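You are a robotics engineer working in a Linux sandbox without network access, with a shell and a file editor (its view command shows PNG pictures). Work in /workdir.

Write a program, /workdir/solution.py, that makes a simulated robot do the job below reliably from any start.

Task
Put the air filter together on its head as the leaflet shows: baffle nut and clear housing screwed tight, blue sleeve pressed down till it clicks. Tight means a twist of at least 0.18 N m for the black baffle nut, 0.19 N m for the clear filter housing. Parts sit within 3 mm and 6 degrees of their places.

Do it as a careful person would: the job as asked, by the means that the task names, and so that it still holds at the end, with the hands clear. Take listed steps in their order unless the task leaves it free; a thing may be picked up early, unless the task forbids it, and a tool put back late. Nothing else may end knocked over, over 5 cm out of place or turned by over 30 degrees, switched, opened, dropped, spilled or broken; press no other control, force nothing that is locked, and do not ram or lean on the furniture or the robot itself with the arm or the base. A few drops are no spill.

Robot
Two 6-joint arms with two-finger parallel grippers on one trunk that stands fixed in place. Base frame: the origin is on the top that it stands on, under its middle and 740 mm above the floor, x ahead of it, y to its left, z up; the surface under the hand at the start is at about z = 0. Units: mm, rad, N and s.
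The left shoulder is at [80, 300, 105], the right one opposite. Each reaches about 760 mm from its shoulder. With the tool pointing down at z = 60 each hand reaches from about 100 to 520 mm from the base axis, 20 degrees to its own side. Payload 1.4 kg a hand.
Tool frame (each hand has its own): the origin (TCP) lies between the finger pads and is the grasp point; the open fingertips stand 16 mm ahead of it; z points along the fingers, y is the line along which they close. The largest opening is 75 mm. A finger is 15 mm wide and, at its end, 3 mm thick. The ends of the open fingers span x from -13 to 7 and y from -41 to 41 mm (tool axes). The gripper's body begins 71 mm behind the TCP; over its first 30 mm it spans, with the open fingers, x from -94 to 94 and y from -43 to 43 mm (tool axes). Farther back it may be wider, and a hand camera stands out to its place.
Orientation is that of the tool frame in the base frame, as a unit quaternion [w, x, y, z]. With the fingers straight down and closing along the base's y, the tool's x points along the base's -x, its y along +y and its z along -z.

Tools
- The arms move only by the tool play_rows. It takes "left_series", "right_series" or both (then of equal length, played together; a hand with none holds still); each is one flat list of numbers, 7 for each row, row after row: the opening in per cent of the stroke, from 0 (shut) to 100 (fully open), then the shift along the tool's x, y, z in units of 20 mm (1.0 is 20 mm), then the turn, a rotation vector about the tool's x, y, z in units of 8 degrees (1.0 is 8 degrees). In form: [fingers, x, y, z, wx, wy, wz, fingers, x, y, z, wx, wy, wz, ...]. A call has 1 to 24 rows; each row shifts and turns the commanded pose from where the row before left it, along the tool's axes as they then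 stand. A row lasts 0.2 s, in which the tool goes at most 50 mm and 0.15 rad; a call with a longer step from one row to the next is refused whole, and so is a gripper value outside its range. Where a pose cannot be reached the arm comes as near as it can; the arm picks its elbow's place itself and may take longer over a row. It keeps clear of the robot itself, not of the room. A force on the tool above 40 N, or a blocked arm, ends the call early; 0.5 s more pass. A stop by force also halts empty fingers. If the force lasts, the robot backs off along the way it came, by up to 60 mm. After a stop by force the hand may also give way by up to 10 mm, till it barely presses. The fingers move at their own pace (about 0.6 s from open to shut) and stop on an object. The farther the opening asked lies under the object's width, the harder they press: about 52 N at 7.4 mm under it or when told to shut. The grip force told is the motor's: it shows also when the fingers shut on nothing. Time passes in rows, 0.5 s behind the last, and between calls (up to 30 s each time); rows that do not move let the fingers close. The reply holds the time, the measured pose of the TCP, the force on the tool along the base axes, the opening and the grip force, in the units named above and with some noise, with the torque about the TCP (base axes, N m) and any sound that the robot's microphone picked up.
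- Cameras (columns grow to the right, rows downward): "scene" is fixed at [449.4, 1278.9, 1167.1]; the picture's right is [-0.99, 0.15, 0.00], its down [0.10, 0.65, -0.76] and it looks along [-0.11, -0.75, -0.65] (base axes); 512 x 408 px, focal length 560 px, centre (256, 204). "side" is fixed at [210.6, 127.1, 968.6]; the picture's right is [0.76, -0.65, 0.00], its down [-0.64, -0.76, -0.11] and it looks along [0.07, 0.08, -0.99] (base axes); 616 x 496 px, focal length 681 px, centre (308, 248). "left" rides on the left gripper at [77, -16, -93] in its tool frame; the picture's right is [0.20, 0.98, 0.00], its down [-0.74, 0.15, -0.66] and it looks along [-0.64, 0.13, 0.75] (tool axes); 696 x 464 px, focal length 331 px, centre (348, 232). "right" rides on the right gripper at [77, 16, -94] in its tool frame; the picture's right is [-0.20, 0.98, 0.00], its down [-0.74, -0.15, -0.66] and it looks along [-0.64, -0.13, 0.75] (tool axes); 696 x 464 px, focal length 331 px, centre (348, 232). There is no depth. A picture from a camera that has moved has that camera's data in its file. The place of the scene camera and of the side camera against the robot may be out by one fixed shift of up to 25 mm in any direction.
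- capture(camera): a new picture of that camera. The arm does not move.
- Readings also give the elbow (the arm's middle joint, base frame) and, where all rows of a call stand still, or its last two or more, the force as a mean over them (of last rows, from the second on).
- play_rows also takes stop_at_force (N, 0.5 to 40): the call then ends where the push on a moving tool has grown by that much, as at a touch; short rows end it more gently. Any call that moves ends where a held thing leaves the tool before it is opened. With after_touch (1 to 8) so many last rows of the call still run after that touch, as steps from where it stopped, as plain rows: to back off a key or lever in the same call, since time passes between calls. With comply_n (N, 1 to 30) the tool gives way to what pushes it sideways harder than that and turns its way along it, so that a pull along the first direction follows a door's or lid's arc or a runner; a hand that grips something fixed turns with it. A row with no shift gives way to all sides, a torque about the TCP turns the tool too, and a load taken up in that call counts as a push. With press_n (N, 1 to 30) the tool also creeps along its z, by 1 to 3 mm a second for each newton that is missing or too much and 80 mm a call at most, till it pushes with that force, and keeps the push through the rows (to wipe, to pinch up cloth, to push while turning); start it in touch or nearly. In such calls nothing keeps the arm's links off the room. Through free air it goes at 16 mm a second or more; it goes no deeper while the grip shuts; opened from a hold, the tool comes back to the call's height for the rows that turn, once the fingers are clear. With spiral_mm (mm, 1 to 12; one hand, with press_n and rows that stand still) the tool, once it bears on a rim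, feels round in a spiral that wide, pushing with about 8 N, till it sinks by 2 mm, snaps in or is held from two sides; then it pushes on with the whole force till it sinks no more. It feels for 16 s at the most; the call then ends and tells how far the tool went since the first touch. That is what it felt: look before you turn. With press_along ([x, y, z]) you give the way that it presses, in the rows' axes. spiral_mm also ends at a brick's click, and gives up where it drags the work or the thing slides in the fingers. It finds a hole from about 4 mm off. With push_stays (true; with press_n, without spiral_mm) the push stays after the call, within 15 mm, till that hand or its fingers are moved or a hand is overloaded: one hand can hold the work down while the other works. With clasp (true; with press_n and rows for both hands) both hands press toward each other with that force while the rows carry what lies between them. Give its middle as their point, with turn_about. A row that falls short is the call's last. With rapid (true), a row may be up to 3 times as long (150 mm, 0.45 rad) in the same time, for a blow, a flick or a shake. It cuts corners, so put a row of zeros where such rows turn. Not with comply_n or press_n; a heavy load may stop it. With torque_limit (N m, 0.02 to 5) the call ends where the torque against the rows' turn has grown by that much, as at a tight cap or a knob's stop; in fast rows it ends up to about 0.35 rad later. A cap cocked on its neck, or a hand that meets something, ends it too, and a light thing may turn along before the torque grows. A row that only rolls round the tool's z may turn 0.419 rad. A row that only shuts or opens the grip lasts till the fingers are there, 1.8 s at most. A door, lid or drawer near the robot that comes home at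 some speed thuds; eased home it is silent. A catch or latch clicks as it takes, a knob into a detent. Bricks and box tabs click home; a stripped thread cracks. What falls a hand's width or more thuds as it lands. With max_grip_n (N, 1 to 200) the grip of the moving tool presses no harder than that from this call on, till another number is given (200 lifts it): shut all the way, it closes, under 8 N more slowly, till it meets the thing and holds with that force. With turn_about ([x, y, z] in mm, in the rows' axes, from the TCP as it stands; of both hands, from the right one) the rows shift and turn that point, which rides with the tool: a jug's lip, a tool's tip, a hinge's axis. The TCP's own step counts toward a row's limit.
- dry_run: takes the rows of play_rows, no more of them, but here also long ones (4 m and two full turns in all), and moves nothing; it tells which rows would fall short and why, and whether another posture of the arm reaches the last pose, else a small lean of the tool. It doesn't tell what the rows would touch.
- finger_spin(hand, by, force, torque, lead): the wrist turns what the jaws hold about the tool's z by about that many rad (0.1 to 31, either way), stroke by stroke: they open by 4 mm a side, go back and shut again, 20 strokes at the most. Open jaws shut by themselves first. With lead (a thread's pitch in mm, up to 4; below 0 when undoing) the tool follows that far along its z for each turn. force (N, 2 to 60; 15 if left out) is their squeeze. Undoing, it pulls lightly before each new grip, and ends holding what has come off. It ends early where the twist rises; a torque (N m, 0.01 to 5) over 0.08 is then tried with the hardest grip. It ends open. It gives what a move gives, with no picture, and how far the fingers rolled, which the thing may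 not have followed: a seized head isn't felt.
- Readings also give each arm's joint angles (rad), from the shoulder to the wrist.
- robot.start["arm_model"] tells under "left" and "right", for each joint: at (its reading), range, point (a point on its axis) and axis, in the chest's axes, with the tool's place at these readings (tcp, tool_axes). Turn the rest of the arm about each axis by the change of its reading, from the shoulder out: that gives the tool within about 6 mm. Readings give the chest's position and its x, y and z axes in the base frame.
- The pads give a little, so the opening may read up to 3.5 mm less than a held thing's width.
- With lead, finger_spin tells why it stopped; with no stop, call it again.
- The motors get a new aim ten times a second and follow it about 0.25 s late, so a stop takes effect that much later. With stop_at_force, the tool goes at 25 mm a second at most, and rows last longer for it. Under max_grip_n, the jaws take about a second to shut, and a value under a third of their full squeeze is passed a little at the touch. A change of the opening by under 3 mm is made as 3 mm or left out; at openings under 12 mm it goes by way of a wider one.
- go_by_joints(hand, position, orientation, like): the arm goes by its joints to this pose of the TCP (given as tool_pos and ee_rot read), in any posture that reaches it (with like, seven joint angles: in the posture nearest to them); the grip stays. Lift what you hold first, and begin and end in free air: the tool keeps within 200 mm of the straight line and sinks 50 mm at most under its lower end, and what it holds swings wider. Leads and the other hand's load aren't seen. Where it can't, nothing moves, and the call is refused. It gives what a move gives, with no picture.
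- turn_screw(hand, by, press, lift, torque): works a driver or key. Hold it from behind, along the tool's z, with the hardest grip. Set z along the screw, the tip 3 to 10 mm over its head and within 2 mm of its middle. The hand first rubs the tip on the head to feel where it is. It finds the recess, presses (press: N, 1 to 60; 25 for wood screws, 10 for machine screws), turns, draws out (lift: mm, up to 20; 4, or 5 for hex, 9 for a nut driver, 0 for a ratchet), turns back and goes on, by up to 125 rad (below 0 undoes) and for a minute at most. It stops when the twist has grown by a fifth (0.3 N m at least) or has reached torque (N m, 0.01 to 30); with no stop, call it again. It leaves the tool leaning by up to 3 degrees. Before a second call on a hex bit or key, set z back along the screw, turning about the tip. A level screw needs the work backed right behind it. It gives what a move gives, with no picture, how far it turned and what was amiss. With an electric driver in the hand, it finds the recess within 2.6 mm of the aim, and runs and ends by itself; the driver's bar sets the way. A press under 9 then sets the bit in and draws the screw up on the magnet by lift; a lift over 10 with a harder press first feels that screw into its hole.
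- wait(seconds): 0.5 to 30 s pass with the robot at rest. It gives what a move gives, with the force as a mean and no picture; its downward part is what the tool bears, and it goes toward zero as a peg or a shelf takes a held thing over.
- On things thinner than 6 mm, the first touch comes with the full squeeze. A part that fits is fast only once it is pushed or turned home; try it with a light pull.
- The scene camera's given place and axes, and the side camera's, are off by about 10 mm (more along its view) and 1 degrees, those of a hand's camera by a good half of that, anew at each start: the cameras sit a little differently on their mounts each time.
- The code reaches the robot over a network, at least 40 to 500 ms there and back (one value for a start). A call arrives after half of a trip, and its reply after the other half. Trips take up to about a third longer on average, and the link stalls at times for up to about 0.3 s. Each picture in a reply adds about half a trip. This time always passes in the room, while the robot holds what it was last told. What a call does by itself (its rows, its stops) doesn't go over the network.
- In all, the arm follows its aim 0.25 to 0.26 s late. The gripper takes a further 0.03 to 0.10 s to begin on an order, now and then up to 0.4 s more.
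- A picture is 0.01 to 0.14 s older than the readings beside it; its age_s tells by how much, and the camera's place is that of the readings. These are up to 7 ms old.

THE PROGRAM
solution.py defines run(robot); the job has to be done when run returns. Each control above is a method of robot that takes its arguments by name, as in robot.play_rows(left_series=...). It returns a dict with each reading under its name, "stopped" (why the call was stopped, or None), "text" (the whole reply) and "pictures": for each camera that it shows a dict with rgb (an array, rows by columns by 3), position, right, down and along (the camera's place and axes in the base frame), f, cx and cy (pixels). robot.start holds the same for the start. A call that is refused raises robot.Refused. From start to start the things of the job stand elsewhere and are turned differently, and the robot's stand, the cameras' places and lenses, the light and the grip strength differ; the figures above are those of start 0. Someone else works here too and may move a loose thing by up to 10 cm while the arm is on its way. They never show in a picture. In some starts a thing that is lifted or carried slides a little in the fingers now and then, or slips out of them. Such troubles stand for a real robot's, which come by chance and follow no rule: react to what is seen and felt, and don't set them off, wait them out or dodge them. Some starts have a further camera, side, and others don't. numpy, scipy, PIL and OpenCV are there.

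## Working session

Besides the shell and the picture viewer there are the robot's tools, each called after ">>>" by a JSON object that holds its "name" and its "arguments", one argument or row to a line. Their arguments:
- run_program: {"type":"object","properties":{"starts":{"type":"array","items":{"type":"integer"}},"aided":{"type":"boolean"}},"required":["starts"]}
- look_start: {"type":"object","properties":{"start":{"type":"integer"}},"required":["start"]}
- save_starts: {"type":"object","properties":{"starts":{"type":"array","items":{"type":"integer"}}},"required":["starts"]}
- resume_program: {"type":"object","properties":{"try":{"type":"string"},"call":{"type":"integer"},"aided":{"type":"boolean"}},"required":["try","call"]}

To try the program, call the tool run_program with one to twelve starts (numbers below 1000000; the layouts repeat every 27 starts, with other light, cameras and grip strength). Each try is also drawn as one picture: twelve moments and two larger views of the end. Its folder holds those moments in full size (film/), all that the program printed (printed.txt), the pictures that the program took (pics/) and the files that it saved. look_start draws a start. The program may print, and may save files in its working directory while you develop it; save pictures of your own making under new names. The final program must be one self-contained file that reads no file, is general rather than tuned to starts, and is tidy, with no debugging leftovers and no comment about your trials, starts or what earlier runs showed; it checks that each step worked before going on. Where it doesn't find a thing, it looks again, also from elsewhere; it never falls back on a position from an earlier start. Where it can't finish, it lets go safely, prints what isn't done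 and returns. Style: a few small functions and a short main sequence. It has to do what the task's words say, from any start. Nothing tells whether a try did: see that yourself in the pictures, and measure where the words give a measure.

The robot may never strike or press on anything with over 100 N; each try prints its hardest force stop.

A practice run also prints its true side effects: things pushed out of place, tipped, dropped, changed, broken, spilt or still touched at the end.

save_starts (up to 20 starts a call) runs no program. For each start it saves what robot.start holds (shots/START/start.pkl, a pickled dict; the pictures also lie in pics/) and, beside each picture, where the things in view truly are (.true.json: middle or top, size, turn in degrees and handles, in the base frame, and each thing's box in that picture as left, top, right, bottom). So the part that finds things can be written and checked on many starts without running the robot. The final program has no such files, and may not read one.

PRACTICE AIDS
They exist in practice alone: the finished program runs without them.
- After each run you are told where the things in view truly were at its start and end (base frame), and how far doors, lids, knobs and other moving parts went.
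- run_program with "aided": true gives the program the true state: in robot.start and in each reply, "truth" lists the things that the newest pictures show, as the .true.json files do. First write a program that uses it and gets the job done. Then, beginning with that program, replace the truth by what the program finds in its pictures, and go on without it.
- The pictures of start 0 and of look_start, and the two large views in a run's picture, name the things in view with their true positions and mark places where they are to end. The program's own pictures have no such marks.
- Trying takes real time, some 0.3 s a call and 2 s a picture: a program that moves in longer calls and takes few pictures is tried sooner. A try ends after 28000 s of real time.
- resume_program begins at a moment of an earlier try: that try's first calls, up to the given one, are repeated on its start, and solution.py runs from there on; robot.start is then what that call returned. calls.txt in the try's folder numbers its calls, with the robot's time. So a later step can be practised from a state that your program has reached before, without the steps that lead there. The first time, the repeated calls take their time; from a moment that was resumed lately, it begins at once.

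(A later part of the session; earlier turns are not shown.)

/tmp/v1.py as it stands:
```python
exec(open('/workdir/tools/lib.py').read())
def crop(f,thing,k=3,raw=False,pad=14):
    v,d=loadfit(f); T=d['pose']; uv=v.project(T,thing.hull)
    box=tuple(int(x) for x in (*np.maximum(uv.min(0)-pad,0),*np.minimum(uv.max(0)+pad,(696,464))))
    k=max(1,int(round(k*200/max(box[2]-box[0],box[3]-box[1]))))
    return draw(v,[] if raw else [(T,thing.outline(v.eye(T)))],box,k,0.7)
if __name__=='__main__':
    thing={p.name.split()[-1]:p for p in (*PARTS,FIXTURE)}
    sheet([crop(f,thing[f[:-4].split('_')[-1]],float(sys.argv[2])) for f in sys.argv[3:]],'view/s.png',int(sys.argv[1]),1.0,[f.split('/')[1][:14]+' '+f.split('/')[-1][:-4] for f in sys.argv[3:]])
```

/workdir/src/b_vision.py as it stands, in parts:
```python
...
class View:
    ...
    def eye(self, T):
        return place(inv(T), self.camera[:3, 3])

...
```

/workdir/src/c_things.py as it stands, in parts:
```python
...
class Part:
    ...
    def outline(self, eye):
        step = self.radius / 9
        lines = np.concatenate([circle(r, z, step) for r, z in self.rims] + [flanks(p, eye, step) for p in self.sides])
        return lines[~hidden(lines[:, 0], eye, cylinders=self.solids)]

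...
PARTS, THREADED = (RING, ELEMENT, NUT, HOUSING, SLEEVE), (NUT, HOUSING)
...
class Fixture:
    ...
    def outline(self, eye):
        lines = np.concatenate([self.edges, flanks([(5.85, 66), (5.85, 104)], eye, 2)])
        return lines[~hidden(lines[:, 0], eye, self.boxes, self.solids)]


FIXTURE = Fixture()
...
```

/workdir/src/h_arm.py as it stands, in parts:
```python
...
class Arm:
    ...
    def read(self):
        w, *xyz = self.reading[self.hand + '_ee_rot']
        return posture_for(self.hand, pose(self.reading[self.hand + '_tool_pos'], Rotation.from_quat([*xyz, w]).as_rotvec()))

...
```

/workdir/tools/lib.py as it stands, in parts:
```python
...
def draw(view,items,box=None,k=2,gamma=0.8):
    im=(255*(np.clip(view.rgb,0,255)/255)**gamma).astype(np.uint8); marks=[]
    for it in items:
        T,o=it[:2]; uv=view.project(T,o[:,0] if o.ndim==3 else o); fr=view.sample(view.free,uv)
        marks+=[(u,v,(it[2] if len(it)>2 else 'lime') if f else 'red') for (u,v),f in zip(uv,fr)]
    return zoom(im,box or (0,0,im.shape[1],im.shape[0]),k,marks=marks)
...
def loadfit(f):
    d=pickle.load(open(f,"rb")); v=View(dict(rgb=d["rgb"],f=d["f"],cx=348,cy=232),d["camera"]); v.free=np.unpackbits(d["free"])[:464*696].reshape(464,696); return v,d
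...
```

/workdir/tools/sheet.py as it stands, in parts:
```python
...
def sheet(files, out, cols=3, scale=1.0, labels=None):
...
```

>>> {"name": "run_program", "arguments": {
  "starts": [217,224,228,243,245,247,248,249],
  "aided": true
}}

```text
start 217: the program ran to its end; ended at 851 s after 433 calls; force stops 4, the hardest at 63 N; side effects: none; picture: runs/021_start217/film.png
truly, at the start (base frame, mm): white swirl ring middle [243.0, -1.0, 5.0], turned -14.0 degrees; bronze filter element middle [287.0, 235.0, 16.0], turned 0.0 degrees; black baffle nut middle [392.0, 68.0, 6.0], turned 62.0 degrees; clear filter housing middle [379.0, -158.0, 23.0], turned 74.0 degrees; blue guard sleeve middle [115.0, 80.0, 31.0], turned -169.0 degrees; filter leaflet middle [567.0, -15.0, 133.0], turned -84.0 degrees
truly, at the end (base frame, mm): white swirl ring middle [292.0, 115.0, 71.0], turned 4.0 degrees; bronze filter element middle [292.0, 115.0, 92.0], turned -19.0 degrees; black baffle nut middle [292.0, 115.0, 114.0], turned 170.0 degrees; clear filter housing middle [292.0, 115.0, 106.0], turned 168.0 degrees; blue guard sleeve middle [292.0, 115.0, 87.0], turned -150.0 degrees; filter leaflet middle [567.0, -15.0, 133.0], turned -84.0 degrees
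filter housing: it stands elsewhere
filter housing: it stands elsewhere
filter housing: it stands elsewhere
filter housing: it stands elsewhere
filter housing: it stands elsewhere
filter housing: it is no longer in sight
filter housing: its thread did not catch

start 224: the program ran to its end; ended at 689 s after 343 calls; force stops 0; side effects: none; picture: runs/021_start224/film.png
truly, at the start (base frame, mm): white swirl ring middle [449.0, 278.0, 5.0], turned 40.0 degrees; bronze filter element middle [182.0, 130.0, 16.0], turned 97.0 degrees; black baffle nut middle [316.0, 223.0, 6.0], turned 167.0 degrees; clear filter housing middle [269.0, -77.0, 23.0], turned -132.0 degrees; blue guard sleeve middle [427.0, 201.0, 31.0], turned -48.0 degrees; filter leaflet middle [498.0, -155.0, 133.0], turned -131.0 degrees; green pane middle [701.0, 536.0, 21.0], turned -135.0 degrees
truly, at the end (base frame, mm): white swirl ring middle [288.0, 87.0, 71.0], turned -23.0 degrees; bronze filter element middle [288.0, 87.0, 92.0], turned 118.0 degrees; black baffle nut middle [288.0, 87.0, 114.0], turned -19.0 degrees; clear filter housing middle [288.0, 87.0, 106.0], turned -2.0 degrees; blue guard sleeve middle [288.0, 87.0, 87.0], turned -73.0 degrees; filter leaflet middle [498.0, -155.0, 133.0], turned -131.0 degrees
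filter housing: it is no longer in sight
filter housing: it is no longer in sight

start 228: the program ran to its end; ended at 620 s after 356 calls; force stops 1, the hardest at 40 N; side effects: none; picture: runs/021_start228/film.png
truly, at the start (base frame, mm): white swirl ring middle [427.0, 79.0, 5.0], turned 45.0 degrees; bronze filter element middle [187.0, -44.0, 16.0], turned 16.0 degrees; black baffle nut middle [457.0, 290.0, 6.0], turned -15.0 degrees; clear filter housing middle [318.0, 55.0, 23.0], turned 79.0 degrees; blue guard sleeve middle [271.0, 349.0, 31.0], turned 51.0 degrees; filter leaflet middle [532.0, -71.0, 133.0], turned -133.0 degrees
truly, at the end (base frame, mm): white swirl ring middle [359.0, 158.0, 71.0], turned 43.0 degrees; bronze filter element middle [358.0, 158.0, 92.0], turned 61.0 degrees; black baffle nut middle [359.0, 158.0, 114.0], turned 158.0 degrees; clear filter housing middle [359.0, 158.0, 106.0], turned 120.0 degrees; blue guard sleeve middle [359.0, 158.0, 87.0], turned -9.0 degrees; filter leaflet middle [532.0, -71.0, 133.0], turned -133.0 degrees
filter housing: it stands elsewhere
filter housing: it stands elsewhere
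filter housing: it slipped out of the fingers
filter housing: it stands elsewhere

start 243: the program ran to its end; ended at 695 s after 327 calls; force stops 0; side effects: none; picture: runs/021_start243/film.png
truly, at the start (base frame, mm): white swirl ring middle [380.0, 115.0, 5.0], turned 38.0 degrees; bronze filter element middle [316.0, 58.0, 16.0], turned -77.0 degrees; black baffle nut middle [367.0, 257.0, 6.0], turned -124.0 degrees; clear filter housing middle [206.0, -4.0, 23.0], turned 88.0 degrees; blue guard sleeve middle [154.0, 212.0, 31.0], turned 130.0 degrees; filter leaflet middle [473.0, -27.0, 133.0], turned -140.0 degrees; green pane middle [666.0, 571.0, 21.0], turned -135.0 degrees
truly, at the end (base frame, mm): white swirl ring middle [253.0, 123.0, 71.0], turned 36.0 degrees; bronze filter element middle [252.0, 122.0, 92.0], turned -91.0 degrees; black baffle nut middle [252.0, 122.0, 114.0], turned 50.0 degrees; clear filter housing middle [252.0, 122.0, 106.0], turned 63.0 degrees; blue guard sleeve middle [252.0, 122.0, 87.0], turned 104.0 degrees; filter leaflet middle [473.0, -27.0, 133.0], turned -140.0 degrees
filter housing: it is no longer in sight

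start 245: the program ran to its end; ended at 647 s after 297 calls; force stops 1, the hardest at 44 N; side effects: none; picture: runs/021_start245/film.png
truly, at the start (base frame, mm): white swirl ring middle [237.0, 203.0, 5.0], turned -84.0 degrees; bronze filter element middle [173.0, 161.0, 16.0], turned 62.0 degrees; black baffle nut middle [381.0, 247.0, 6.0], turned 5.0 degrees; clear filter housing middle [238.0, -44.0, 23.0], turned 152.0 degrees; blue guard sleeve middle [616.0, 246.0, 31.0], turned -116.0 degrees; filter leaflet middle [476.0, -99.0, 133.0], turned -143.0 degrees; green pane middle [737.0, 571.0, 21.0], turned -135.0 degrees
truly, at the end (base frame, mm): white swirl ring middle [323.0, 122.0, 71.0], turned -100.0 degrees; bronze filter element middle [323.0, 123.0, 92.0], turned 59.0 degrees; black baffle nut middle [323.0, 122.0, 114.0], turned -180.0 degrees; clear filter housing middle [323.0, 122.0, 106.0], turned 43.0 degrees; blue guard sleeve middle [323.0, 122.0, 87.0], turned -154.0 degrees; filter leaflet middle [476.0, -99.0, 133.0], turned -143.0 degrees

start 247: the program ran to its end; ended at 639 s after 333 calls; force stops 0; side effects: none; picture: runs/021_start247/film.png
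truly, at the start (base frame, mm): white swirl ring middle [198.0, 98.0, 5.0], turned 122.0 degrees; bronze filter element middle [430.0, 59.0, 16.0], turned -104.0 degrees; black baffle nut middle [555.0, 453.0, 6.0], turned -112.0 degrees; clear filter housing middle [194.0, -35.0, 23.0], turned -14.0 degrees; blue guard sleeve middle [247.0, 217.0, 31.0], turned 134.0 degrees; filter leaflet middle [584.0, -23.0, 133.0], turned -133.0 degrees
truly, at the end (base frame, mm): white swirl ring middle [358.0, 157.0, 71.0], turned 154.0 degrees; bronze filter element middle [359.0, 158.0, 92.0], turned -98.0 degrees; black baffle nut middle [359.0, 158.0, 114.0], turned 52.0 degrees; clear filter housing middle [359.0, 158.0, 106.0], turned 57.0 degrees; blue guard sleeve middle [359.0, 158.0, 87.0], turned 108.0 degrees; filter leaflet middle [584.0, -23.0, 133.0], turned -133.0 degrees
filter housing: it stands elsewhere

start 248: the program ran to its end; ended at 620 s after 294 calls; force stops 0; side effects: none; picture: runs/021_start248/film.png
truly, at the start (base frame, mm): white swirl ring middle [352.0, -72.0, 5.0], turned -132.0 degrees; bronze filter element middle [60.0, -63.0, 16.0], turned -178.0 degrees; black baffle nut middle [243.0, 160.0, 6.0], turned -31.0 degrees; clear filter housing middle [264.0, -113.0, 23.0], turned -54.0 degrees; blue guard sleeve middle [358.0, 182.0, 31.0], turned -86.0 degrees; filter leaflet middle [529.0, -112.0, 133.0], turned -133.0 degrees; green pane middle [666.0, 501.0, 21.0], turned -135.0 degrees; white pane middle [725.0, 560.0, 21.0], turned -135.0 degrees
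truly, at the end (base frame, mm): white swirl ring middle [253.0, 51.0, 71.0], turned -77.0 degrees; bronze filter element middle [252.0, 52.0, 92.0], turned 143.0 degrees; black baffle nut middle [252.0, 52.0, 114.0], turned 178.0 degrees; clear filter housing middle [252.0, 52.0, 106.0], turned 8.0 degrees; blue guard sleeve middle [252.0, 52.0, 87.0], turned -112.0 degrees; filter leaflet middle [529.0, -112.0, 133.0], turned -133.0 degrees

start 249: the program ran to its end; ended at 709 s after 297 calls; force stops 0; side effects: none; picture: runs/021_start249/film.png
truly, at the start (base frame, mm): white swirl ring middle [300.0, 233.0, 5.0], turned 139.0 degrees; bronze filter element middle [333.0, 281.0, 16.0], turned 113.0 degrees; black baffle nut middle [514.0, 319.0, 6.0], turned -82.0 degrees; clear filter housing middle [107.0, -87.0, 23.0], turned -31.0 degrees; blue guard sleeve middle [409.0, 342.0, 31.0], turned -46.0 degrees; filter leaflet middle [502.0, -85.0, 133.0], turned -135.0 degrees
truly, at the end (base frame, mm): white swirl ring middle [359.0, 158.0, 71.0], turned 95.0 degrees; bronze filter element middle [358.0, 158.0, 92.0], turned 82.0 degrees; black baffle nut middle [359.0, 158.0, 114.0], turned 80.0 degrees; clear filter housing middle [359.0, 158.0, 106.0], turned -2.0 degrees; blue guard sleeve middle [359.0, 158.0, 87.0], turned -84.0 degrees; filter leaflet middle [502.0, -85.0, 133.0], turned -135.0 degrees
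swirl ring: it has been moved
swirl ring: it stands elsewhere
```

```bash
cd /workdir; for n in 217 245 228; do W=190 tools/lg runs/021_start$n "CHECKPOINT over_housing" | awk '/CHECKPOINT stroke_housing/{exit} {print}' | grep -v "m housing\|^travel\|way out" | head -48; done
```

```text
runs/021_start217
CHECKPOINT over_housing call 307
#308 t=587 l p10 [295.4 121. 127.3] rel [-0.4 0.9 71.2] F -0.1 -0.5 1.5 M 0.06 0.06 0.01 op 45.2 41.8 
 TRUTH middle [-2. 0. 122.] tilt 0 believed [-0.7 -0.7 121.2] tilt 0.5 lower face [-0.9 -0.4 71.2]
 TRUTH middle [-2. 0. 122.] tilt 0 believed [-0.7 -0.7 121.2] tilt 0.5 lower face [-0.9 -0.4 71.2]
 m head share 0.48 [-0. 0.12 -0.32 -0.01 0.04 0.06] chi 0
align miss [-0.77 -0.67 0.21 0.32 0.35 -0.18]
#310 t=590 l p8 press_n=4 [296.2 120.5 116.3] rel [-1.3 -0.5 60.3] F 1.3 -2.7 -0.5 M -0.07 -0.02 0.02 op 45.2 41.8 stopped in row 8 (left hand): the force on the tool passed its limit at 40 
 TRUTH middle [0. 0. 111.] tilt 0 believed [0.2 -1.3 110.3] tilt 0.4 lower face [0.5 -1.3 60.3]
#311 t=592 l p3 press_n=4 [297.2 121.4 115.1] rel [-0.6 -2.1 59.2] F -6.0 2.6 7.2 M 0.28 0.4 -0.02 op 45.2 41.6 {'stops so far': '1, the hardest at 40 N'}
 TRUTH middle [0. 0. 111.] tilt 1 believed [1.3 -0.4 109.2] tilt 1.0 lower face [2.1 -0.6 59.2]
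#312 t=609 l p2 press_n=5 spiral_mm=4 [299.3 122.1 113.] rel [-3.1 -7.5 58.] F 0.0 2.7 5.2 M 0.13 0.03 -0.06 op 45.2 41.8 {'the left tool went since the first touch': [2.7, 1.8, -0.1], 'stop
 TRUTH middle [2. 2. 111.] tilt 3 believed [3.7 0.1 107.8] tilt 5.8 lower face [7.5 -3.2 58.]
#313 t=610 l p2 press_n=4 [299.3 122.1 113.] rel [-3.1 -7.5 58.] F -1.3 3.3 6.3 M 0.1 0.05 -0.02 op 45.2 41.7 {'stops so far': '1, the hardest at 40 N'}
 TRUTH middle [2. 2. 111.] tilt 3 believed [3.7 0.1 107.8] tilt 5.8 lower face [7.5 -3.2 58.]
#314 t=611 l p9 press_n=3 [299. 122. 112.7] rel [-3.7 -6.6 57.6] F -6.7 6.3 4.1 M -0.13 0.05 -0.05 op 45.2 42.1 stopped in row 4 (left hand): the force on the tool passed its limit at 40 N (
 TRUTH middle [0. 0. 111.] tilt 0 believed [2.6 -1.6 107.4] tilt 5.2 lower face [6.6 -3.8 57.6]
#315 t=612 l p3 press_n=5 [298.4 122.2 116.9] rel [-3.3 -5.4 61.7] F -0.7 0.7 -4.0 M -0.07 -0.01 -0.04 op 45.2 42.3 {'stops so far': '2, the hardest at 40 N'}
 TRUTH middle [0. 0. 112.] tilt 0 believed [2. -1.4 111.6] tilt 4.5 lower face [5.4 -3.4 61.7]
TROUBLE filter housing its thread did not catch
#316 t=615 l p9 [298.3 122.6 187.7] rel [-2.7 -5.5 132.5] F 0.9 1.5 -3.0 M -0.08 -0.09 -0.06 op 45.2 41.6 {'stops so far': '2, the hardest at 40 N'}
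 TRUTH middle [0. 1. 183.] tilt 0 believed [1.9 -0.9 182.4] tilt 4.6 lower face [5.4 -2.7 132.5]
#317 t=616 l p2 [296.2 122.2 190.3] rel [0.8 -0.5 134.3] F 0.6 2.1 -4.6 M -0.01 -0.03 -0.1 op 45.2 41.8 {'stops so far': '2, the hardest at 40 N'}
 TRUTH middle [-2. 1. 185.] tilt 4 believed [0.1 0.4 184.3] tilt 0.6 lower face [0.5 0.8 134.3]
 TRUTH middle [-2. 1. 185.] tilt 4 believed [0.1 0.4 184.3] tilt 0.6 lower face [0.5 0.8 134.3]
 m head share 0.00 [0. -0. 0. 0. 0. 0.] chi 0
align miss [0.26 0.88 7.32 0.51 -0.29 -0.24]
#319 t=618 l p1 [295.4 122.7 182.4] rel [1. 0.9 126.3] F 0.6 2.9 -2.9 M 0.01 0.01 -0.09 op 45.2 41.6 {'stops so far': '2, the hardest at 40 N'}
 TRUTH middle [-3. 2. 177.] tilt 5 believed [-0.7 0.9 176.3] tilt 0.3 lower face [-0.9 1. 126.3]
#320 t=619 l p1 [296.1 121.4 182.6] rel [-0.5 0.2 126.5] F -1.1 0.5 0.5 M 0.04 0.05 0.02 op 45.2 41.3 {'stops so far': '2, the hardest at 40 N'}
 TRUTH middle [-2. 0. 177.] tilt 4 believed [-0. -0.3 176.5] tilt 0.2 lower face [-0.2 -0.4 126.5]
#321 t=620 l p1 [295.8 121.1 183.] rel [-0.8 0.5 126.9] F 1.8 0.1 -1.7 M -0.03 0.01 -0.03 op 45.2 41.4 {'stops so far': '2, the hardest at 40 N'}
 TRUTH middle [-2. 0. 177.] tilt 4 believed [-0.3 -0.7 176.9] tilt 0.3 lower face [-0.5 -0.8 126.9]
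 TRUTH middle [-2. 0. 177.] tilt 4 believed [-0.3 -0.7 176.9] tilt 0.3 lower face [-0.5 -0.8 126.9]
 SLID [-4.63 -0. 0.49 0. 0.09 -0.]
 m head share 0.00 [-0. 0. 0. 0. 0. 0.] chi 0
align miss [-5.38 -0.92 0.11 -0.25 5.01 0.19]
#323 t=622 l p2 [298. 120.8 181.7] rel [-1. -1.2 126.3] F 2.3 -1.2 1.9 M 0.04 0.11 -0.04 op 45.2 41.6 {'stops so far': '2, the hardest at 40 N'}
 TRUTH middle [0. 0. 177.] tilt 1 believed [1.5 -0.8 176.3] tilt 0.4 lower face [1.2 -1. 126.3]
#324 t=623 l p1 [295.9 122.6 183.6] rel [1.1 0.2 128.3] F 0.4 2.2 -3.4 M -0.1 -0.02 -0.02 op 45.2 41.7 {'stops so far': '2, the hardest at 40 N'}
 TRUTH middle [-1. 2. 179.] tilt 1 believed [-0.5 1. 178.3] tilt 0.4 lower face [-0.2 1.1 128.3]
#325 t=624 l p1 [296.3 121.8 181.9] rel [0.5 -0.1 126.5] F -0.6 1.4 -0.9 M 0.06 0.0 -0.02 op 45.2 41.3 {'stops so far': '2, the hardest at 40 N'}
 TRUTH middle [-1. 1. 177.] tilt 1 believed [-0.1 0.2 176.5] tilt 0.5 lower face [0.1 0.5 126.5]
 TRUTH middle [-1. 1. 177.] tilt 1 believed [-0.1 0.2 176.5] tilt 0.5 lower face [0.1 0.5 126.5]
 m head share 0.00 [0. 0. 0. 0. -0. 0.] chi 0
align miss [0.04 0.54 -0.42 0.47 -0.18 -0.1]
CHECKPOINT over_housing call 326
#327 t=627 l p10 [297.3 121.3 128.1] rel [-0.2 -0.9 72.8] F -1.1 1.5 1.6 M 0.07 0.07 -0.03 op 45.2 41.5 {'stops so far': '2, the hardest at 40 N'}
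runs/021_start245
CHECKPOINT over_housing call 200
#201 t=431 l p10 [316. 128.6 128.4] rel [-0.2 2.5 70.6] F -0.4 0.3 2.2 M 0.09 0.08 -0.02 op 46.2 40.9 
 TRUTH middle [-1. 2. 121.] tilt 0 believed [-1.7 1.3 120.6] tilt 0.4 lower face [-2. 1.6 70.6]
 TRUTH middle [-1. 2. 121.] tilt 0 believed [-1.7 1.3 120.6] tilt 0.4 lower face [-2. 1.6 70.6]
 m head share 0.33 [-1.5 0.17 -0.74 0.05 0.21 -0.19] chi 1
align miss [-2.49 0.04 -0.46 0.06 0.36 0.34]
#203 t=433 l p1 [318.1 127.8 128.2] rel [0.6 0.2 70.4] F -0.4 0.5 1.1 M 0.05 0.05 0.04 op 46.2 41.0 
 TRUTH middle [1. 1. 121.] tilt 1 believed [0.4 0.5 120.4] tilt 0.1 lower face [0.3 0.6 70.4]
#204 t=434 l p1 [318.1 127.5 128.1] rel [0.4 0.1 70.2] F -0.3 -0.1 -1.0 M -0.01 0.0 0.04 op 46.2 41.0 
 TRUTH middle [1. 1. 120.] tilt 0 believed [0.4 0.2 120.2] tilt 0.2 lower face [0.2 0.3 70.2]
#205 t=435 l p1 [317.4 126.4 128.7] rel [-1. -0.3 70.9] F -1.6 2.0 -2.2 M 0.0 0.03 0.03 op 46.2 40.9 
 TRUTH middle [1. 1. 121.] tilt 1 believed [-0.3 -0.9 120.9] tilt 0.1 lower face [-0.5 -0.9 70.9]
 TRUTH middle [1. 1. 121.] tilt 1 believed [-0.3 -0.9 120.9] tilt 0.1 lower face [-0.5 -0.9 70.9]
 m head share 0.31 [-1.52 0.71 -0.92 0.11 0.08 -0.26] chi 1
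align miss [0.23 -0.99 -0.15 -0.07 0.1 -0.26]
#207 t=438 l p7 press_n=4 [317.4 126. 116.9] rel [-1.3 -1. 59.1] F -10.1 7.3 6.0 M 0.02 0.07 0.02 op 46.2 41.1 
 TRUTH middle [0. 0. 111.] tilt 0 believed [-0.3 -1.3 109.1] tilt 0.4 lower face [-0.2 -1.7 59.1]
#208 t=440 l p3 press_n=4 [317.6 126.2 116.1] rel [-1.1 -1.1 58.3] F -8.2 5.1 9.1 M 0.2 0.22 0.11 op 46.2 41.2 
 TRUTH middle [0. 0. 111.] tilt 0 believed [-0.1 -1.1 108.3] tilt 0.5 lower face [0. -1.5 58.3]
#209 t=449 l p2 press_n=5 spiral_mm=4 [318.7 126.2 118.] rel [0.6 -10.8 62.1] F -0.5 -0.7 -0.1 M -0.03 -0.09 0.03 op 46.2 40.7 stopped in row 2 (left hand): the force on the tool passed its 
 TRUTH middle [0. 0. 112.] tilt 0 believed [1.8 -2. 111.5] tilt 9.4 lower face [8. -7.2 62.1]
#210 t=451 l p4 press_n=4 [319.2 125.5 115.9] rel [0.5 -12.4 60.3] F -4.4 3.6 7.2 M 0.17 0.23 0.08 op 46.2 41.1 {'stops so far': '1, the hardest at 44 N'}
 TRUTH middle [1. 0. 111.] tilt 0 believed [2.4 -2.7 109.5] tilt 10.2 lower face [9.2 -8.4 60.3]
#211 t=452 l p3 press_n=4 [319.3 125.2 116.1] rel [0.3 -12.9 60.6] F -2.7 2.2 4.8 M 0.1 0.09 0.0 op 46.2 40.8 {'stops so far': '1, the hardest at 44 N'}
 TRUTH middle [1. 0. 111.] tilt 1 believed [2.5 -3.1 109.8] tilt 10.4 lower face [9.4 -8.8 60.6]
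#212 t=455 l p9 press_n=3 [321.9 126.7 115.8] rel [-7.9 -7.2 59.4] F 8.2 -6.9 2.5 M 0.19 1.69 0.12 op 46.5 43.3 {'stops so far': '1, the hardest at 44 N'}
 TRUTH middle [0. 0. 110.] tilt 0 believed [-1.9 -4.2 109.] tilt 7.6 lower face [-0.5 -10.7 59.4]
#213 t=456 l p3 press_n=5 [322.5 127.2 117.1] rel [-5.9 -6.8 60.5] F 8.4 -6.8 -6.5 M 0.05 1.37 0.13 op 46.8 43.8 {'stops so far': '1, the hardest at 44 N'}
 TRUTH middle [0. 0. 110.] tilt 0 believed [-1.3 -3.5 110.1] tilt 6.7 lower face [0.7 -9. 60.5]
#214 t=458 l p1 max_grip_n=60 [323.6 127.3 119.] F 2.8 1.1 -0.5 M -0.06 0.0 -0.01 op 64.8 0.1 {'stops so far': '1, the hardest at 44 N'}
#215 t=460 l p5 [323. 127. 197.4] F 0.5 0.3 -1.6 M -0.08 -0.03 0.01 op 64.8 0.1 {'stops so far': '1, the hardest at 44 N'}
#216 t=462 l p9 [318. 164.1 194.1] F 3.3 -0.5 2.3 M -0.08 0.01 0.03 op 64.8 0.1 {'stops so far': '1, the hardest at 44 N'}
 m head share 0.77 [-0.03 0.75 -0.12 0.12 0.22 0.13] chi 1
INSPECT filter housing 0.76 [-0.58 -0.27 60.44 -0.04 -0.09 0.] colour 0.48
STROKE 0.0 228.0
#218 t=464 l p1 max_grip_n=60 [318.3 163.7 194.2] F 1.1 -0.7 1.5 M 0.01 0.04 0.03 op 64.8 0.2 {'stops so far': '1, the hardest at 44 N'}
#219 t=470 l p24 [270.8 143.5 194.7] F -2.6 -0.1 -1.5 M 0.01 -0.05 -0.04 op 64.8 0.0 {'stops so far': '1, the hardest at 44 N'}
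#220 t=472 l p8 [309.7 128.8 192.1] F -3.5 2.3 -3.1 M 0.02 -0.03 -0.01 op 64.8 0.2 {'stops so far': '1, the hardest at 44 N'}
#221 t=474 l p4 [324.8 122. 126.8] F -0.9 0.4 0.3 M -0.06 0.04 -0.02 op 64.8 0.1 {'stops so far': '1, the hardest at 44 N'}
#222 t=476 l p1 [323.8 121.4 120.8] F 0.9 0.0 -0.4 M 0.03 -0.08 -0.02 op 64.8 0.1 {'stops so far': '1, the hardest at 44 N'}
 m head share 0.69 [-1.73 -0.43 -0.19 -0.03 0.38 -0.02] chi 1
#224 t=477 l p1 [323.7 122.1 120.4] F 1.1 -0.3 2.2 M 0.05 0.02 0.01 op 64.8 0.1 {'stops so far': '1, the hardest at 44 N'}
runs/021_start228
CHECKPOINT over_housing call 249
#250 t=426 l p10 [357.6 158.7 130.2] rel [-0. -2.4 73.9] F -4.8 3.1 5.6 M 0.11 0.33 -0.03 op 45.5 40.3 
 TRUTH middle [3. -2. 127.] tilt 2 believed [1.2 -1.4 123.9] tilt 0.6 lower face [1.7 -1.7 73.9]
 TRUTH middle [3. -2. 127.] tilt 2 believed [1.2 -1.4 123.9] tilt 0.6 lower face [1.7 -1.7 73.9]
 m head share 0.08 [0.62 0.04 0.35 -0.04 -0.06 0.13] chi 0
align miss [2.01 -1.2 2.94 -0.21 -0.56 0.07]
#252 t=427 l p1 [357.8 159.5 130.2] rel [0.7 -2. 74.] F -4.1 2.1 4.2 M 0.07 0.22 -0.06 op 45.5 41.1 
 TRUTH middle [3. -2. 127.] tilt 2 believed [1.4 -0.6 123.9] tilt 0.7 lower face [1.9 -0.9 74.]
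#253 t=428 l p1 [357.5 158.6 130.] rel [-0.2 -2.4 73.8] F -0.7 1.2 3.5 M 0.06 0.13 -0.03 op 45.5 41.2 
 TRUTH middle [3. -2. 127.] tilt 2 believed [1.1 -1.5 123.8] tilt 0.7 lower face [1.6 -1.8 73.8]
#254 t=429 l p1 [357.2 159.2 130.1] rel [-0.1 -1.9 73.8] F -1.2 1.2 -1.7 M -0.05 -0.07 -0.01 op 45.5 41.1 
 TRUTH middle [3. -2. 127.] tilt 2 believed [0.8 -0.9 123.8] tilt 0.8 lower face [1.3 -1.4 73.8]
 TRUTH middle [3. -2. 127.] tilt 2 believed [0.8 -0.9 123.8] tilt 0.8 lower face [1.3 -1.4 73.8]
 m head share 0.10 [1.2 0.57 0.08 0.03 -0.1 0.26] chi 1
align miss [1.57 -1.01 2.87 -0.39 -0.64 -0.06]
#256 t=430 l p1 [357.6 159.4 129.8] rel [0.4 -2. 73.6] F 0.4 -1.0 4.7 M 0.02 0.19 -0.01 op 45.5 41.1 
 TRUTH middle [3. -2. 127.] tilt 2 believed [1.2 -0.7 123.6] tilt 0.8 lower face [1.7 -1.1 73.6]
#257 t=431 l p1 [357.3 159.6 129.8] rel [0.4 -1.6 73.6] F 1.4 -1.1 1.4 M -0.03 0.0 0.0 op 45.5 40.5 
 TRUTH middle [3. -2. 127.] tilt 2 believed [0.9 -0.5 123.6] tilt 0.7 lower face [1.4 -0.9 73.6]
#258 t=432 l p1 [357.3 159.4 129.6] rel [0.3 -1.5 73.3] F -3.5 1.8 4.2 M 0.07 0.21 -0.01 op 45.5 40.5 
 TRUTH middle [3. -2. 127.] tilt 2 believed [0.9 -0.7 123.3] tilt 0.4 lower face [1.3 -0.8 73.3]
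 TRUTH middle [3. -2. 127.] tilt 2 believed [0.9 -0.7 123.3] tilt 0.4 lower face [1.3 -0.8 73.3]
 m head share 0.06 [-0.09 -0.13 0.11 -0.02 0.01 -0.02] chi 0
align miss [1.4 -0.47 2.27 -0.07 -0.42 0.07]
#260 t=433 l p1 [357.5 160.4 129.4] rel [1. -0.8 73.1] F -1.6 -0.2 1.0 M -0.02 -0.06 0.03 op 45.5 41.3 
 TRUTH middle [3. -2. 127.] tilt 2 believed [1.1 0.3 123.1] tilt 0.3 lower face [1.3 0.2 73.1]
#261 t=434 l p1 [357. 158.8 129.] rel [-0.4 -1.8 72.8] F 2.6 -0.9 5.5 M 0.06 0.1 -0.04 op 45.5 40.6 
 TRUTH middle [3. -2. 127.] tilt 2 believed [0.6 -1.3 122.8] tilt 0.5 lower face [1. -1.5 72.8]
#262 t=434 l p1 [357.4 160.3 129.] rel [1. -1.1 72.8] F 0.8 -1.2 5.2 M 0.05 0.11 0.02 op 45.5 40.7 
 TRUTH middle [3. -2. 127.] tilt 2 believed [1. 0.2 122.8] tilt 0.6 lower face [1.5 -0. 72.8]
 TRUTH middle [3. -2. 127.] tilt 2 believed [1. 0.2 122.8] tilt 0.6 lower face [1.5 -0. 72.8]
 m head share 0.11 [-0.37 -0.33 0.18 -0.06 0.08 -0.07] chi 0
align miss [1.42 0.33 1.8 -0.2 -0.58 0.24]
#264 t=436 l p1 [356.5 158.9 128.7] rel [-0.7 -1.2 72.4] F -1.7 4.0 4.5 M 0.06 0.14 -0.11 op 45.5 40.9 
 TRUTH middle [3. -1. 127.] tilt 2 believed [0.1 -1.2 122.4] tilt 0.3 lower face [0.3 -1.3 72.4]
#265 t=436 l p1 [357.1 160.3 128.8] rel [0.7 -0.7 72.5] F 0.1 -0.6 6.8 M 0.06 0.14 0.03 op 45.5 40.8 
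 TRUTH middle [3. -1. 127.] tilt 2 believed [0.7 0.2 122.5] tilt 0.4 lower face [1. 0. 72.5]
#266 t=437 l p1 [357.1 160. 128.8] rel [0.4 -0.7 72.5] F 2.5 -2.0 4.7 M 0.01 0.03 0.0 op 45.5 41.1 
 TRUTH middle [3. -1. 126.] tilt 1 believed [0.7 -0.1 122.5] tilt 0.2 lower face [0.8 -0.2 72.5]
#267 t=440 l p8 press_n=4 [357.3 160.1 128.2] rel [0.6 -0.8 71.8] F -0.1 0.9 9.4 M 0.1 0.21 0.0 op 45.5 41.2 
 TRUTH middle [3. -1. 126.] tilt 1 believed [0.9 0. 121.8] tilt 0.2 lower face [1. -0.1 71.8]
#268 t=446 l p2 press_n=5 spiral_mm=4 [351.5 161.8 114.4] rel [-0.9 0.9 58.8] F -4.6 1.3 4.1 M 0.12 0.35 -0.07 op 45.5 40.7 stopped in row 2 (left hand): it sank and bears again, or is held 
 TRUTH middle [-3. 1. 112.] tilt 4 believed [-4.5 1.5 108.6] tilt 4.1 lower face [-1.3 0. 58.8]
#269 t=447 l p3 press_n=4 [352.7 161.2 113.9] rel [-0.1 -1.1 58.4] F -0.9 1.9 0.2 M 0.07 0.14 -0.04 op 45.5 41.3 
 TRUTH middle [-2. 1. 111.] tilt 3 believed [-3.2 0.9 108.2] tilt 4.9 lower face [0.7 -0.8 58.4]
#270 t=448 l p9 press_n=3 [353.9 161.4 114.] rel [0.3 -2.1 58.6] F 1.8 -1.8 0.0 M 0.2 0.46 0.1 op 45.4 40.0 stopped in row 3 (left hand): the force on the tool passed its limit at 40 N (the 
 TRUTH middle [-1. 0. 111.] tilt 0 believed [-2.3 0.6 108.4] tilt 5.0 lower face [1.7 -1.3 58.6]
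```

```bash
cd /workdir; grep -n "passed its limit" runs/021_start217/calls.txt runs/021_start245/calls.txt runs/021_start228/calls.txt | cut -c1-420; W=190 tools/lg runs/021_start217 "^#327" | awk '/CHECKPOINT stroke_housing/{exit} {print}' | grep -v "m housing\|^travel\|way out" | head -24
```

```text
runs/021_start217
#327 t=627 l p10 [297.3 121.3 128.1] rel [-0.2 -0.9 72.8] F -1.1 1.5 1.6 M 0.07 0.07 -0.03 op 45.2 41.5 {'stops so far': '2, the hardest at 40 N'}
 TRUTH middle [0. 1. 123.] tilt 1 believed [0.9 -0.4 122.8] tilt 0.2 lower face [0.9 -0.2 72.8]
 TRUTH middle [0. 1. 123.] tilt 1 believed [0.9 -0.4 122.8] tilt 0.2 lower face [0.9 -0.2 72.8]
 m head share 0.45 [0.01 1.37 -2. 0.35 -0.22 -0.35] chi 2
align miss [0.96 0.14 1.78 0.21 -0. -0.18]
#329 t=630 l p8 press_n=4 [298.4 121. 117.3] rel [-1. -2.6 62.] F -0.8 0.1 1.4 M -0.05 -0.04 0.03 op 45.2 41.9 {'stops so far': '2, the hardest at 40 N'}
 TRUTH middle [0. 0. 113.] tilt 1 believed [2.1 -0.6 112.] tilt 0.8 lower face [2.6 -1. 62.]
#330 t=632 l p4 press_n=4 [298.4 120.8 113.7] rel [-0.9 -2.9 58.5] F -7.6 3.1 7.8 M 0.34 0.31 0.03 op 45.2 41.5 {'stops so far': '2, the hardest at 40 N'}
 TRUTH middle [0. 0. 111.] tilt 0 believed [2.1 -0.8 108.5] tilt 0.9 lower face [2.9 -0.9 58.5]
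#331 t=633 l p3 press_n=4 [298.3 120.7 113.9] rel [-1. -2.8 58.7] F -8.0 4.0 4.5 M 0.25 0.11 -0.05 op 45.2 42.0 {'stops so far': '2, the hardest at 40 N'}
 TRUTH middle [0. 0. 111.] tilt 0 believed [2. -0.9 108.7] tilt 0.9 lower face [2.8 -1. 58.7]
#332 t=640 l p2 press_n=5 spiral_mm=4 [296.6 120.7 115.] rel [-1.2 -3.7 60.2] F -6.9 2.4 5.0 M 0.2 0.34 0.0 op 45.2 41.0 stopped in row 2 (left hand): the force on the tool passed its limit 
 TRUTH middle [1. 0. 111.] tilt 0 believed [0.6 -0.6 110.1] tilt 3.6 lower face [3.7 -1.3 60.2]
#333 t=641 l p3 press_n=4 [297. 120.8 114.8] rel [-1.3 -4.2 60.2] F -8.6 2.9 6.0 M 0.22 0.4 -0.03 op 45.2 40.5 {'stops so far': '3, the hardest at 63 N'}
 TRUTH middle [1. 0. 111.] tilt 0 believed [1. -0.6 110.1] tilt 3.8 lower face [4.2 -1.3 60.2]
#334 t=643 l p9 press_n=3 [297.9 122. 114.8] rel [-2.4 -4. 60.1] F 0.8 -2.0 -0.5 M 0.04 0.08 -0.02 op 45.2 41.1 stopped in row 4 (left hand): the force on the tool passed its limit at 40 N (
 TRUTH middle [0. 0. 111.] tilt 0 believed [1. -1.3 110.] tilt 3.6 lower face [4. -2.5 60.1]
#335 t=644 l p3 press_n=5 [297.9 122. 118.3] rel [-2.3 -3.8 63.5] F 0.2 -0.7 -3.1 M -0.09 0.03 0.01 op 45.2 41.1 {'stops so far': '4, the hardest at 63 N'}
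 TRUTH middle [0. 0. 114.] tilt 0 believed [1.1 -1.2 113.4] tilt 3.4 lower face [3.8 -2.4 63.5]
#336 t=645 l p1 max_grip_n=60 [298.2 121.9 120.5] F -0.1 -0.7 -2.9 M -0.03 -0.03 0.04 op 65.3 0.2 {'stops so far': '4, the hardest at 63 N'}
#337 t=647 l p4 [298.1 121.1 201.8] F -0.8 -0.7 -2.9 M -0.05 -0.08 0.01 op 65.3 0.1 {'stops so far': '4, the hardest at 63 N'}
#338 t=651 l p15 [250.5 139. 174.7] F 1.4 -0.2 0.9 M -0.05 0.02 -0.04 op 65.3 0.0 {'stops so far': '4, the hardest at 63 N'}
 m head share 0.85 [-0.05 -1.76 0.44 -0.24 -0.17 0.03] chi 2
```

```bash
cd /workdir; for n in 217 224 243 247; do W=170 tools/lg runs/021_start$n "CHECKPOINT done_nut" | awk '/CHECKPOINT over_housing/{exit} {print}' | grep  "PLAN\|sight\|TROUBLE\|at filter\|INSPECT\|runs" | head -40; done
```

```text
runs/021_start217
PLAN filter housing -8.6 left tilt 125 [[0.59 -0.81 0.]
 sight filter housing 0.53 [415.38 -160.79 23.3] 0.0
 at filter housing [367.39 -146.12 23.4]
TROUBLE filter housing it stands elsewhere
PLAN filter housing -6.9 left tilt -45 [[-0.2 -0.98 0.]
 sight filter housing 0.64 [342.11 -139.62 26.35] 0.0
 at filter housing [391.61 -153.33 23.4]
TROUBLE filter housing it stands elsewhere
PLAN filter housing -9.7 left tilt 135 [[-0.58 -0.82 0.]
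 sight filter housing 0.60 [414.13 -160.88 21.8] 0.0
 at filter housing [366.98 -147.01 23.4]
TROUBLE filter housing it stands elsewhere
PLAN filter housing -6.1 left tilt -45 [[0. 0. 1.]
 sight filter housing 0.66 [340.33 -140.4 25.4] 0.0
 at filter housing [390.05 -154.85 23.4]
TROUBLE filter housing it stands elsewhere
PLAN filter housing -9.8 left tilt 115 [[-0.64 0.77 0.]
 sight filter housing 0.65 [415.33 -160.77 21.85] 0.0
 at filter housing [368.07 -146.61 23.4]
TROUBLE filter housing it stands elsewhere
PLAN filter housing -6.9 left tilt -45 [[0. 0. 1.]
 sight filter housing 0.64 [414.58 -161.06 24.56] 0.0
 at filter housing [368.7 -146.62 23.4]
PLAN filter housing -2.6 left tilt 30 
 sight filter housing 0.00 [431.29 270.82 -2.24] 1.0
TROUBLE filter housing it is no longer in sight
INSPECT filter housing 0.16 [-0.05 -0.22 52.4 -0.23 -0.08 0.] colour 0.30
 sight filter housing 0.03 [490.41 -375.08 6.06] 1.0
 sight filter housing 0.06 [467.81 -353.19 10.32] 1.0
 sight filter housing 0.00 0.0
 sight filter housing 0.01 [169.28 257.66 0.1] 1.0
 sight filter housing 0.00 0.0
 sight filter housing 0.18 [87.68 -294.59 21.04] 0.0
 sight filter housing 0.12 [43.74 12.28 13.09] 1.0
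 sight filter housing 0.21 [106.41 343.02 29.37] 0.0
 sight filter housing 0.00 0.0
 sight filter housing 0.55 [307.88 492.59 22.27] 0.0
 sight filter housing 0.00 [436.68 600.78 0.93] 1.0
 sight filter housing 0.58 [309.17 491.21 23.93] 0.0
runs/021_start224
PLAN filter housing -5.1 left tilt -45 [[0. 0. 1.]
 sight filter housing 0.27 [297.66 -109.01 24.93] 0.0
TROUBLE filter housing it is no longer in sight
INSPECT filter housing 0.24 [-0.29 -0.2 52.5 0.2 -0.12 0.] colour 0.00
 sight filter housing 0.76 [295.24 -109.64 24.77] 0.0
 at filter housing [257.45 -75.26 23.4]
PLAN filter housing -5.6 left tilt -55 [[0. 0. 1.]
 sight filter housing 0.43 [296.85 -108.45 25.47] 0.0
 at filter housing [258.57 -73.76 23.4]
PLAN filter housing -2.7 left tilt 30 
 sight filter housing 0.37 [327.09 323.82 0.05] 1.0
TROUBLE filter housing it is no longer in sight
INSPECT filter housing 0.20 [-0.15 0.11 52.71 0.3 -0.28 0.] colour 0.01
 sight filter housing 0.13 [290.13 -254.92 25.83] 0.0
 sight filter housing 0.00 0.0
 sight filter housing 0.18 [293.45 -255.48 27.86] 0.0
 sight filter housing 0.00 0.0
 sight filter housing 0.00 [96.85 -179.49 -0.8] 1.0
 sight filter housing 0.00 0.0
 sight filter housing 0.16 [80.61 354.32 27.33] 0.0
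 sight filter housing 0.38 [109.58 489.35 30.36] 0.0
 sight filter housing 0.00 [599.61 435.58 8.51] 1.0
 sight filter housing 0.35 [328.51 325.8 -4.21] 1.0
 sight filter housing 0.63 [329.76 321.9 1.62] 1.0
 at filter housing [329.26 321.78 50.]
PLAN filter housing -2.6 left tilt 15 
 sight filter housing 0.48 [328.58 322.63 0.06] 1.0
 at filter housing [328.07 320.61 50.]
runs/021_start243
PLAN filter housing -6.3 left tilt -90 [[-0.64 0.77 0.]
 sight filter housing 0.00 0.0
TROUBLE filter housing it is no longer in sight
INSPECT filter housing 0.17 [-0.3 0.38 52.65 0.07 0.13 -0.] colour 0.10
 sight filter housing 0.85 [154.65 -1.16 27.] 0.0
 at filter housing [203.74 -0.74 23.4]
PLAN filter housing -7.8 left tilt 77 [[-0.35 0.94 0.]
 sight filter housing 0.72 [151.37 -1.89 24.5] 0.0
 at filter housing [201.66 -2.93 23.4]
PLAN filter housing -3.6 left tilt 55 
 sight filter housing 0.65 [545.67 230.51 23.88] 0.0
 at filter housing [528.17 277.51 23.4]
runs/021_start247
PLAN filter housing -7.4 left tilt 103 [[-0.93 -0.38 0.]
 sight filter housing 0.70 [210.87 14.78 24.83] 0.0
 at filter housing [198.83 -31.53 23.4]
PLAN filter housing -2.9 left tilt 55 
 sight filter housing 0.55 [369.77 -20.23 25.27] 0.0
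 at filter housing [322.63 -38.42 23.4]
TROUBLE filter housing it stands elsewhere
PLAN filter housing -3.0 left tilt 55 
 sight filter housing 0.52 [369.53 -19.77 24.07] 0.0
 at filter housing [323.02 -38.43 23.4]
```

```bash
cd /workdir; cat > /tmp/v3.py <<'E'
exec(open('/tmp/v1.py').read().split("if __name__")[0])
thing={p.name.split()[-1]:p for p in (*PARTS,FIXTURE)}
ims=[];names=[]
for f in sys.argv[3:]:
    t=thing[f[:-4].split('_')[-1]]; v,d=loadfit(f); T=d['pose']
    ims.append(draw(v,[] if T is None else [(T,t.outline(v.eye(T)))],None,1,0.7)); names.append(f.split('/')[1][4:14]+' '+f.split('/')[-1][:-4]+' %.2f'%d['share'])
sheet(ims,'view/s.png',int(sys.argv[1]),float(sys.argv[2]),names)
E
python3 /tmp/v3.py 3 0.9 $(ls runs/021_start217/fits/*sight_housing.pkl | head -5) $(ls runs/021_start224/fits/*sight_housing.pkl | sed -n '1p;3p;4p') $(ls runs/021_start243/fits/*sight_housing.pkl | head -1); W=170 tools/lg runs/021_start217 "CHECKPOINT done_nut" | grep -B42 -m1 "PLAN filter housing -2.6" | grep -v "^travel"
```

```text
#226 t=458 l p1 max_grip_n=60 [297.9 -126.2 86.] F 1.8 -4.1 0.2 M 0.02 0.0 -0.03 op 65.3 0.0 
#227 t=460 l p5 [361.9 -127.2 109.4] F -5.2 7.7 -3.2 M -0.06 -0.04 0.04 op 65.3 0.0 
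 sight filter housing 0.65 [415.33 -160.77 21.85] 0.0
 m housing share 0.56 [0.03 -0.16 -1.52 -0.29 -0.03 -0.] chi 0
 at filter housing [368.07 -146.61 23.4]
TROUBLE filter housing it stands elsewhere
PLAN filter housing -6.9 left tilt -45 [[0. 0. 1.]
 [375.76 393.74 0.]]
#229 t=462 l p1 max_grip_n=60 [362.3 -127.4 109.7] F -4.4 4.5 -1.3 M -0.03 -0.03 0.03 op 65.3 0.0 
#230 t=464 l p4 [297.7 -125.7 86.1] F 1.7 -5.1 0.7 M 0.12 0.05 -0.06 op 65.3 0.1 
 sight filter housing 0.64 [414.58 -161.06 24.56] 0.0
 m housing share 0.63 [-1.92 0.22 -3.39 0.59 0.18 0.19] chi 1
 at filter housing [368.7 -146.62 23.4]
#232 t=466 l p4 [339.7 -136. 51.9] F -3.5 4.8 -0.2 M 0.02 0.01 -0.01 op 65.3 0.0 
#233 t=467 l p1 [340.4 -138.3 48.9] F -1.2 -0.5 2.1 M 0.06 0.0 0.04 op 65.3 0.0 
#234 t=468 l p1 [338.8 -137.3 45.1] F -0.8 3.0 -1.8 M -0.07 -0.03 0.05 op 65.3 0.1 
 m housing share 0.59 [0.32 0.36 -0.75 -0.19 -0.23 0.03] chi 2
#236 t=470 l p2 [352.2 -142.5 37.] F -0.7 1.3 0.7 M 0.07 0.01 0.0 op 65.3 0.1 
#237 t=471 l p1 [353.2 -142.8 33.1] F -3.0 3.8 1.2 M 0.04 0.04 0.0 op 65.3 0.1 
 m housing share 0.59 [0.12 0.21 0.42 0.06 0.03 -0.01] chi 0
#239 t=472 l p1 [357.7 -144.9 28.5] F -2.8 5.2 0.1 M 0.07 0.02 -0.02 op 65.3 0.2 
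#240 t=473 l p1 [358.4 -144.5 28.5] F -1.5 3.1 1.2 M 0.02 0.0 0.03 op 65.3 0.0 
#241 t=475 l p1 max_grip_n=45 [359.9 -145.4 29.2] F 0.7 -2.3 1.7 M 0.04 0.09 0.01 op 46.2 41.0 
#242 t=476 l p1 [359.3 -144.7 35.3] F 1.7 -4.8 -2.2 M -0.02 -0.03 0.06 op 46.2 41.3 
#243 t=477 l p4 [302.1 -129.2 89.6] F 2.2 -4.5 -1.1 M -0.04 0.0 -0.08 op 46.2 40.7 
 m housing share 0.60 [-0.13 -0.27 0.88 0.16 0.36 0.] chi 1
 m housing share 0.62 [-1.21 -0.19 0.79 0.29 1.21 0.01] chi 0
#245 t=484 l p24 [385.3 390.1 148.5] F -0.6 -1.8 0.5 M 0.04 0.04 0.04 op 46.2 40.7 
#246 t=485 l p2 [368.8 399.9 110.4] F 0.1 0.0 2.0 M 0.03 0.07 0.0 op 46.2 40.3 
 m housing share 0.67 [0.03 -0.06 0.17 0.05 -0.08 0.] chi 0
 m housing share 0.80 [5.01 0.06 1.22 0.17 -3.95 0.02] chi 1
 SLID [4.85 -0.13 1.95 0. -0.06 0.]
#248 t=487 l p3 [376.8 393.3 80.7] F -1.2 1.4 7.6 M 0.06 0.19 0.02 op 46.2 40.9 
#249 t=488 l p2 [375.1 393.9 79.4] F -2.0 -3.2 6.0 M -0.16 -0.19 0.06 op 46.2 41.1 
#250 t=490 l p2 [374.8 393.1 78.4] F 1.2 2.4 12.9 M -0.12 -0.01 -0.02 op 46.2 40.1 
#251 t=492 l p8 press_n=2 [375.2 393.6 79.8] F 0.4 -0.1 6.3 M -0.17 -0.2 0.03 op 46.2 40.2 
#252 t=493 l p1 max_grip_n=60 [367.1 401.1 60.4] F 0.2 -1.1 1.5 M -0.08 -0.04 -0.02 op 64.9 0.0 
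way out [22.57 21.29 15.9] [7.17 7.11 4.97]
#253 t=495 l p5 [333.1 441. 118.4] F -1.0 -5.1 -0.5 M -0.02 -0.05 0.01 op 64.9 0.1 
PLAN filter housing -2.6 left tilt 30 
```

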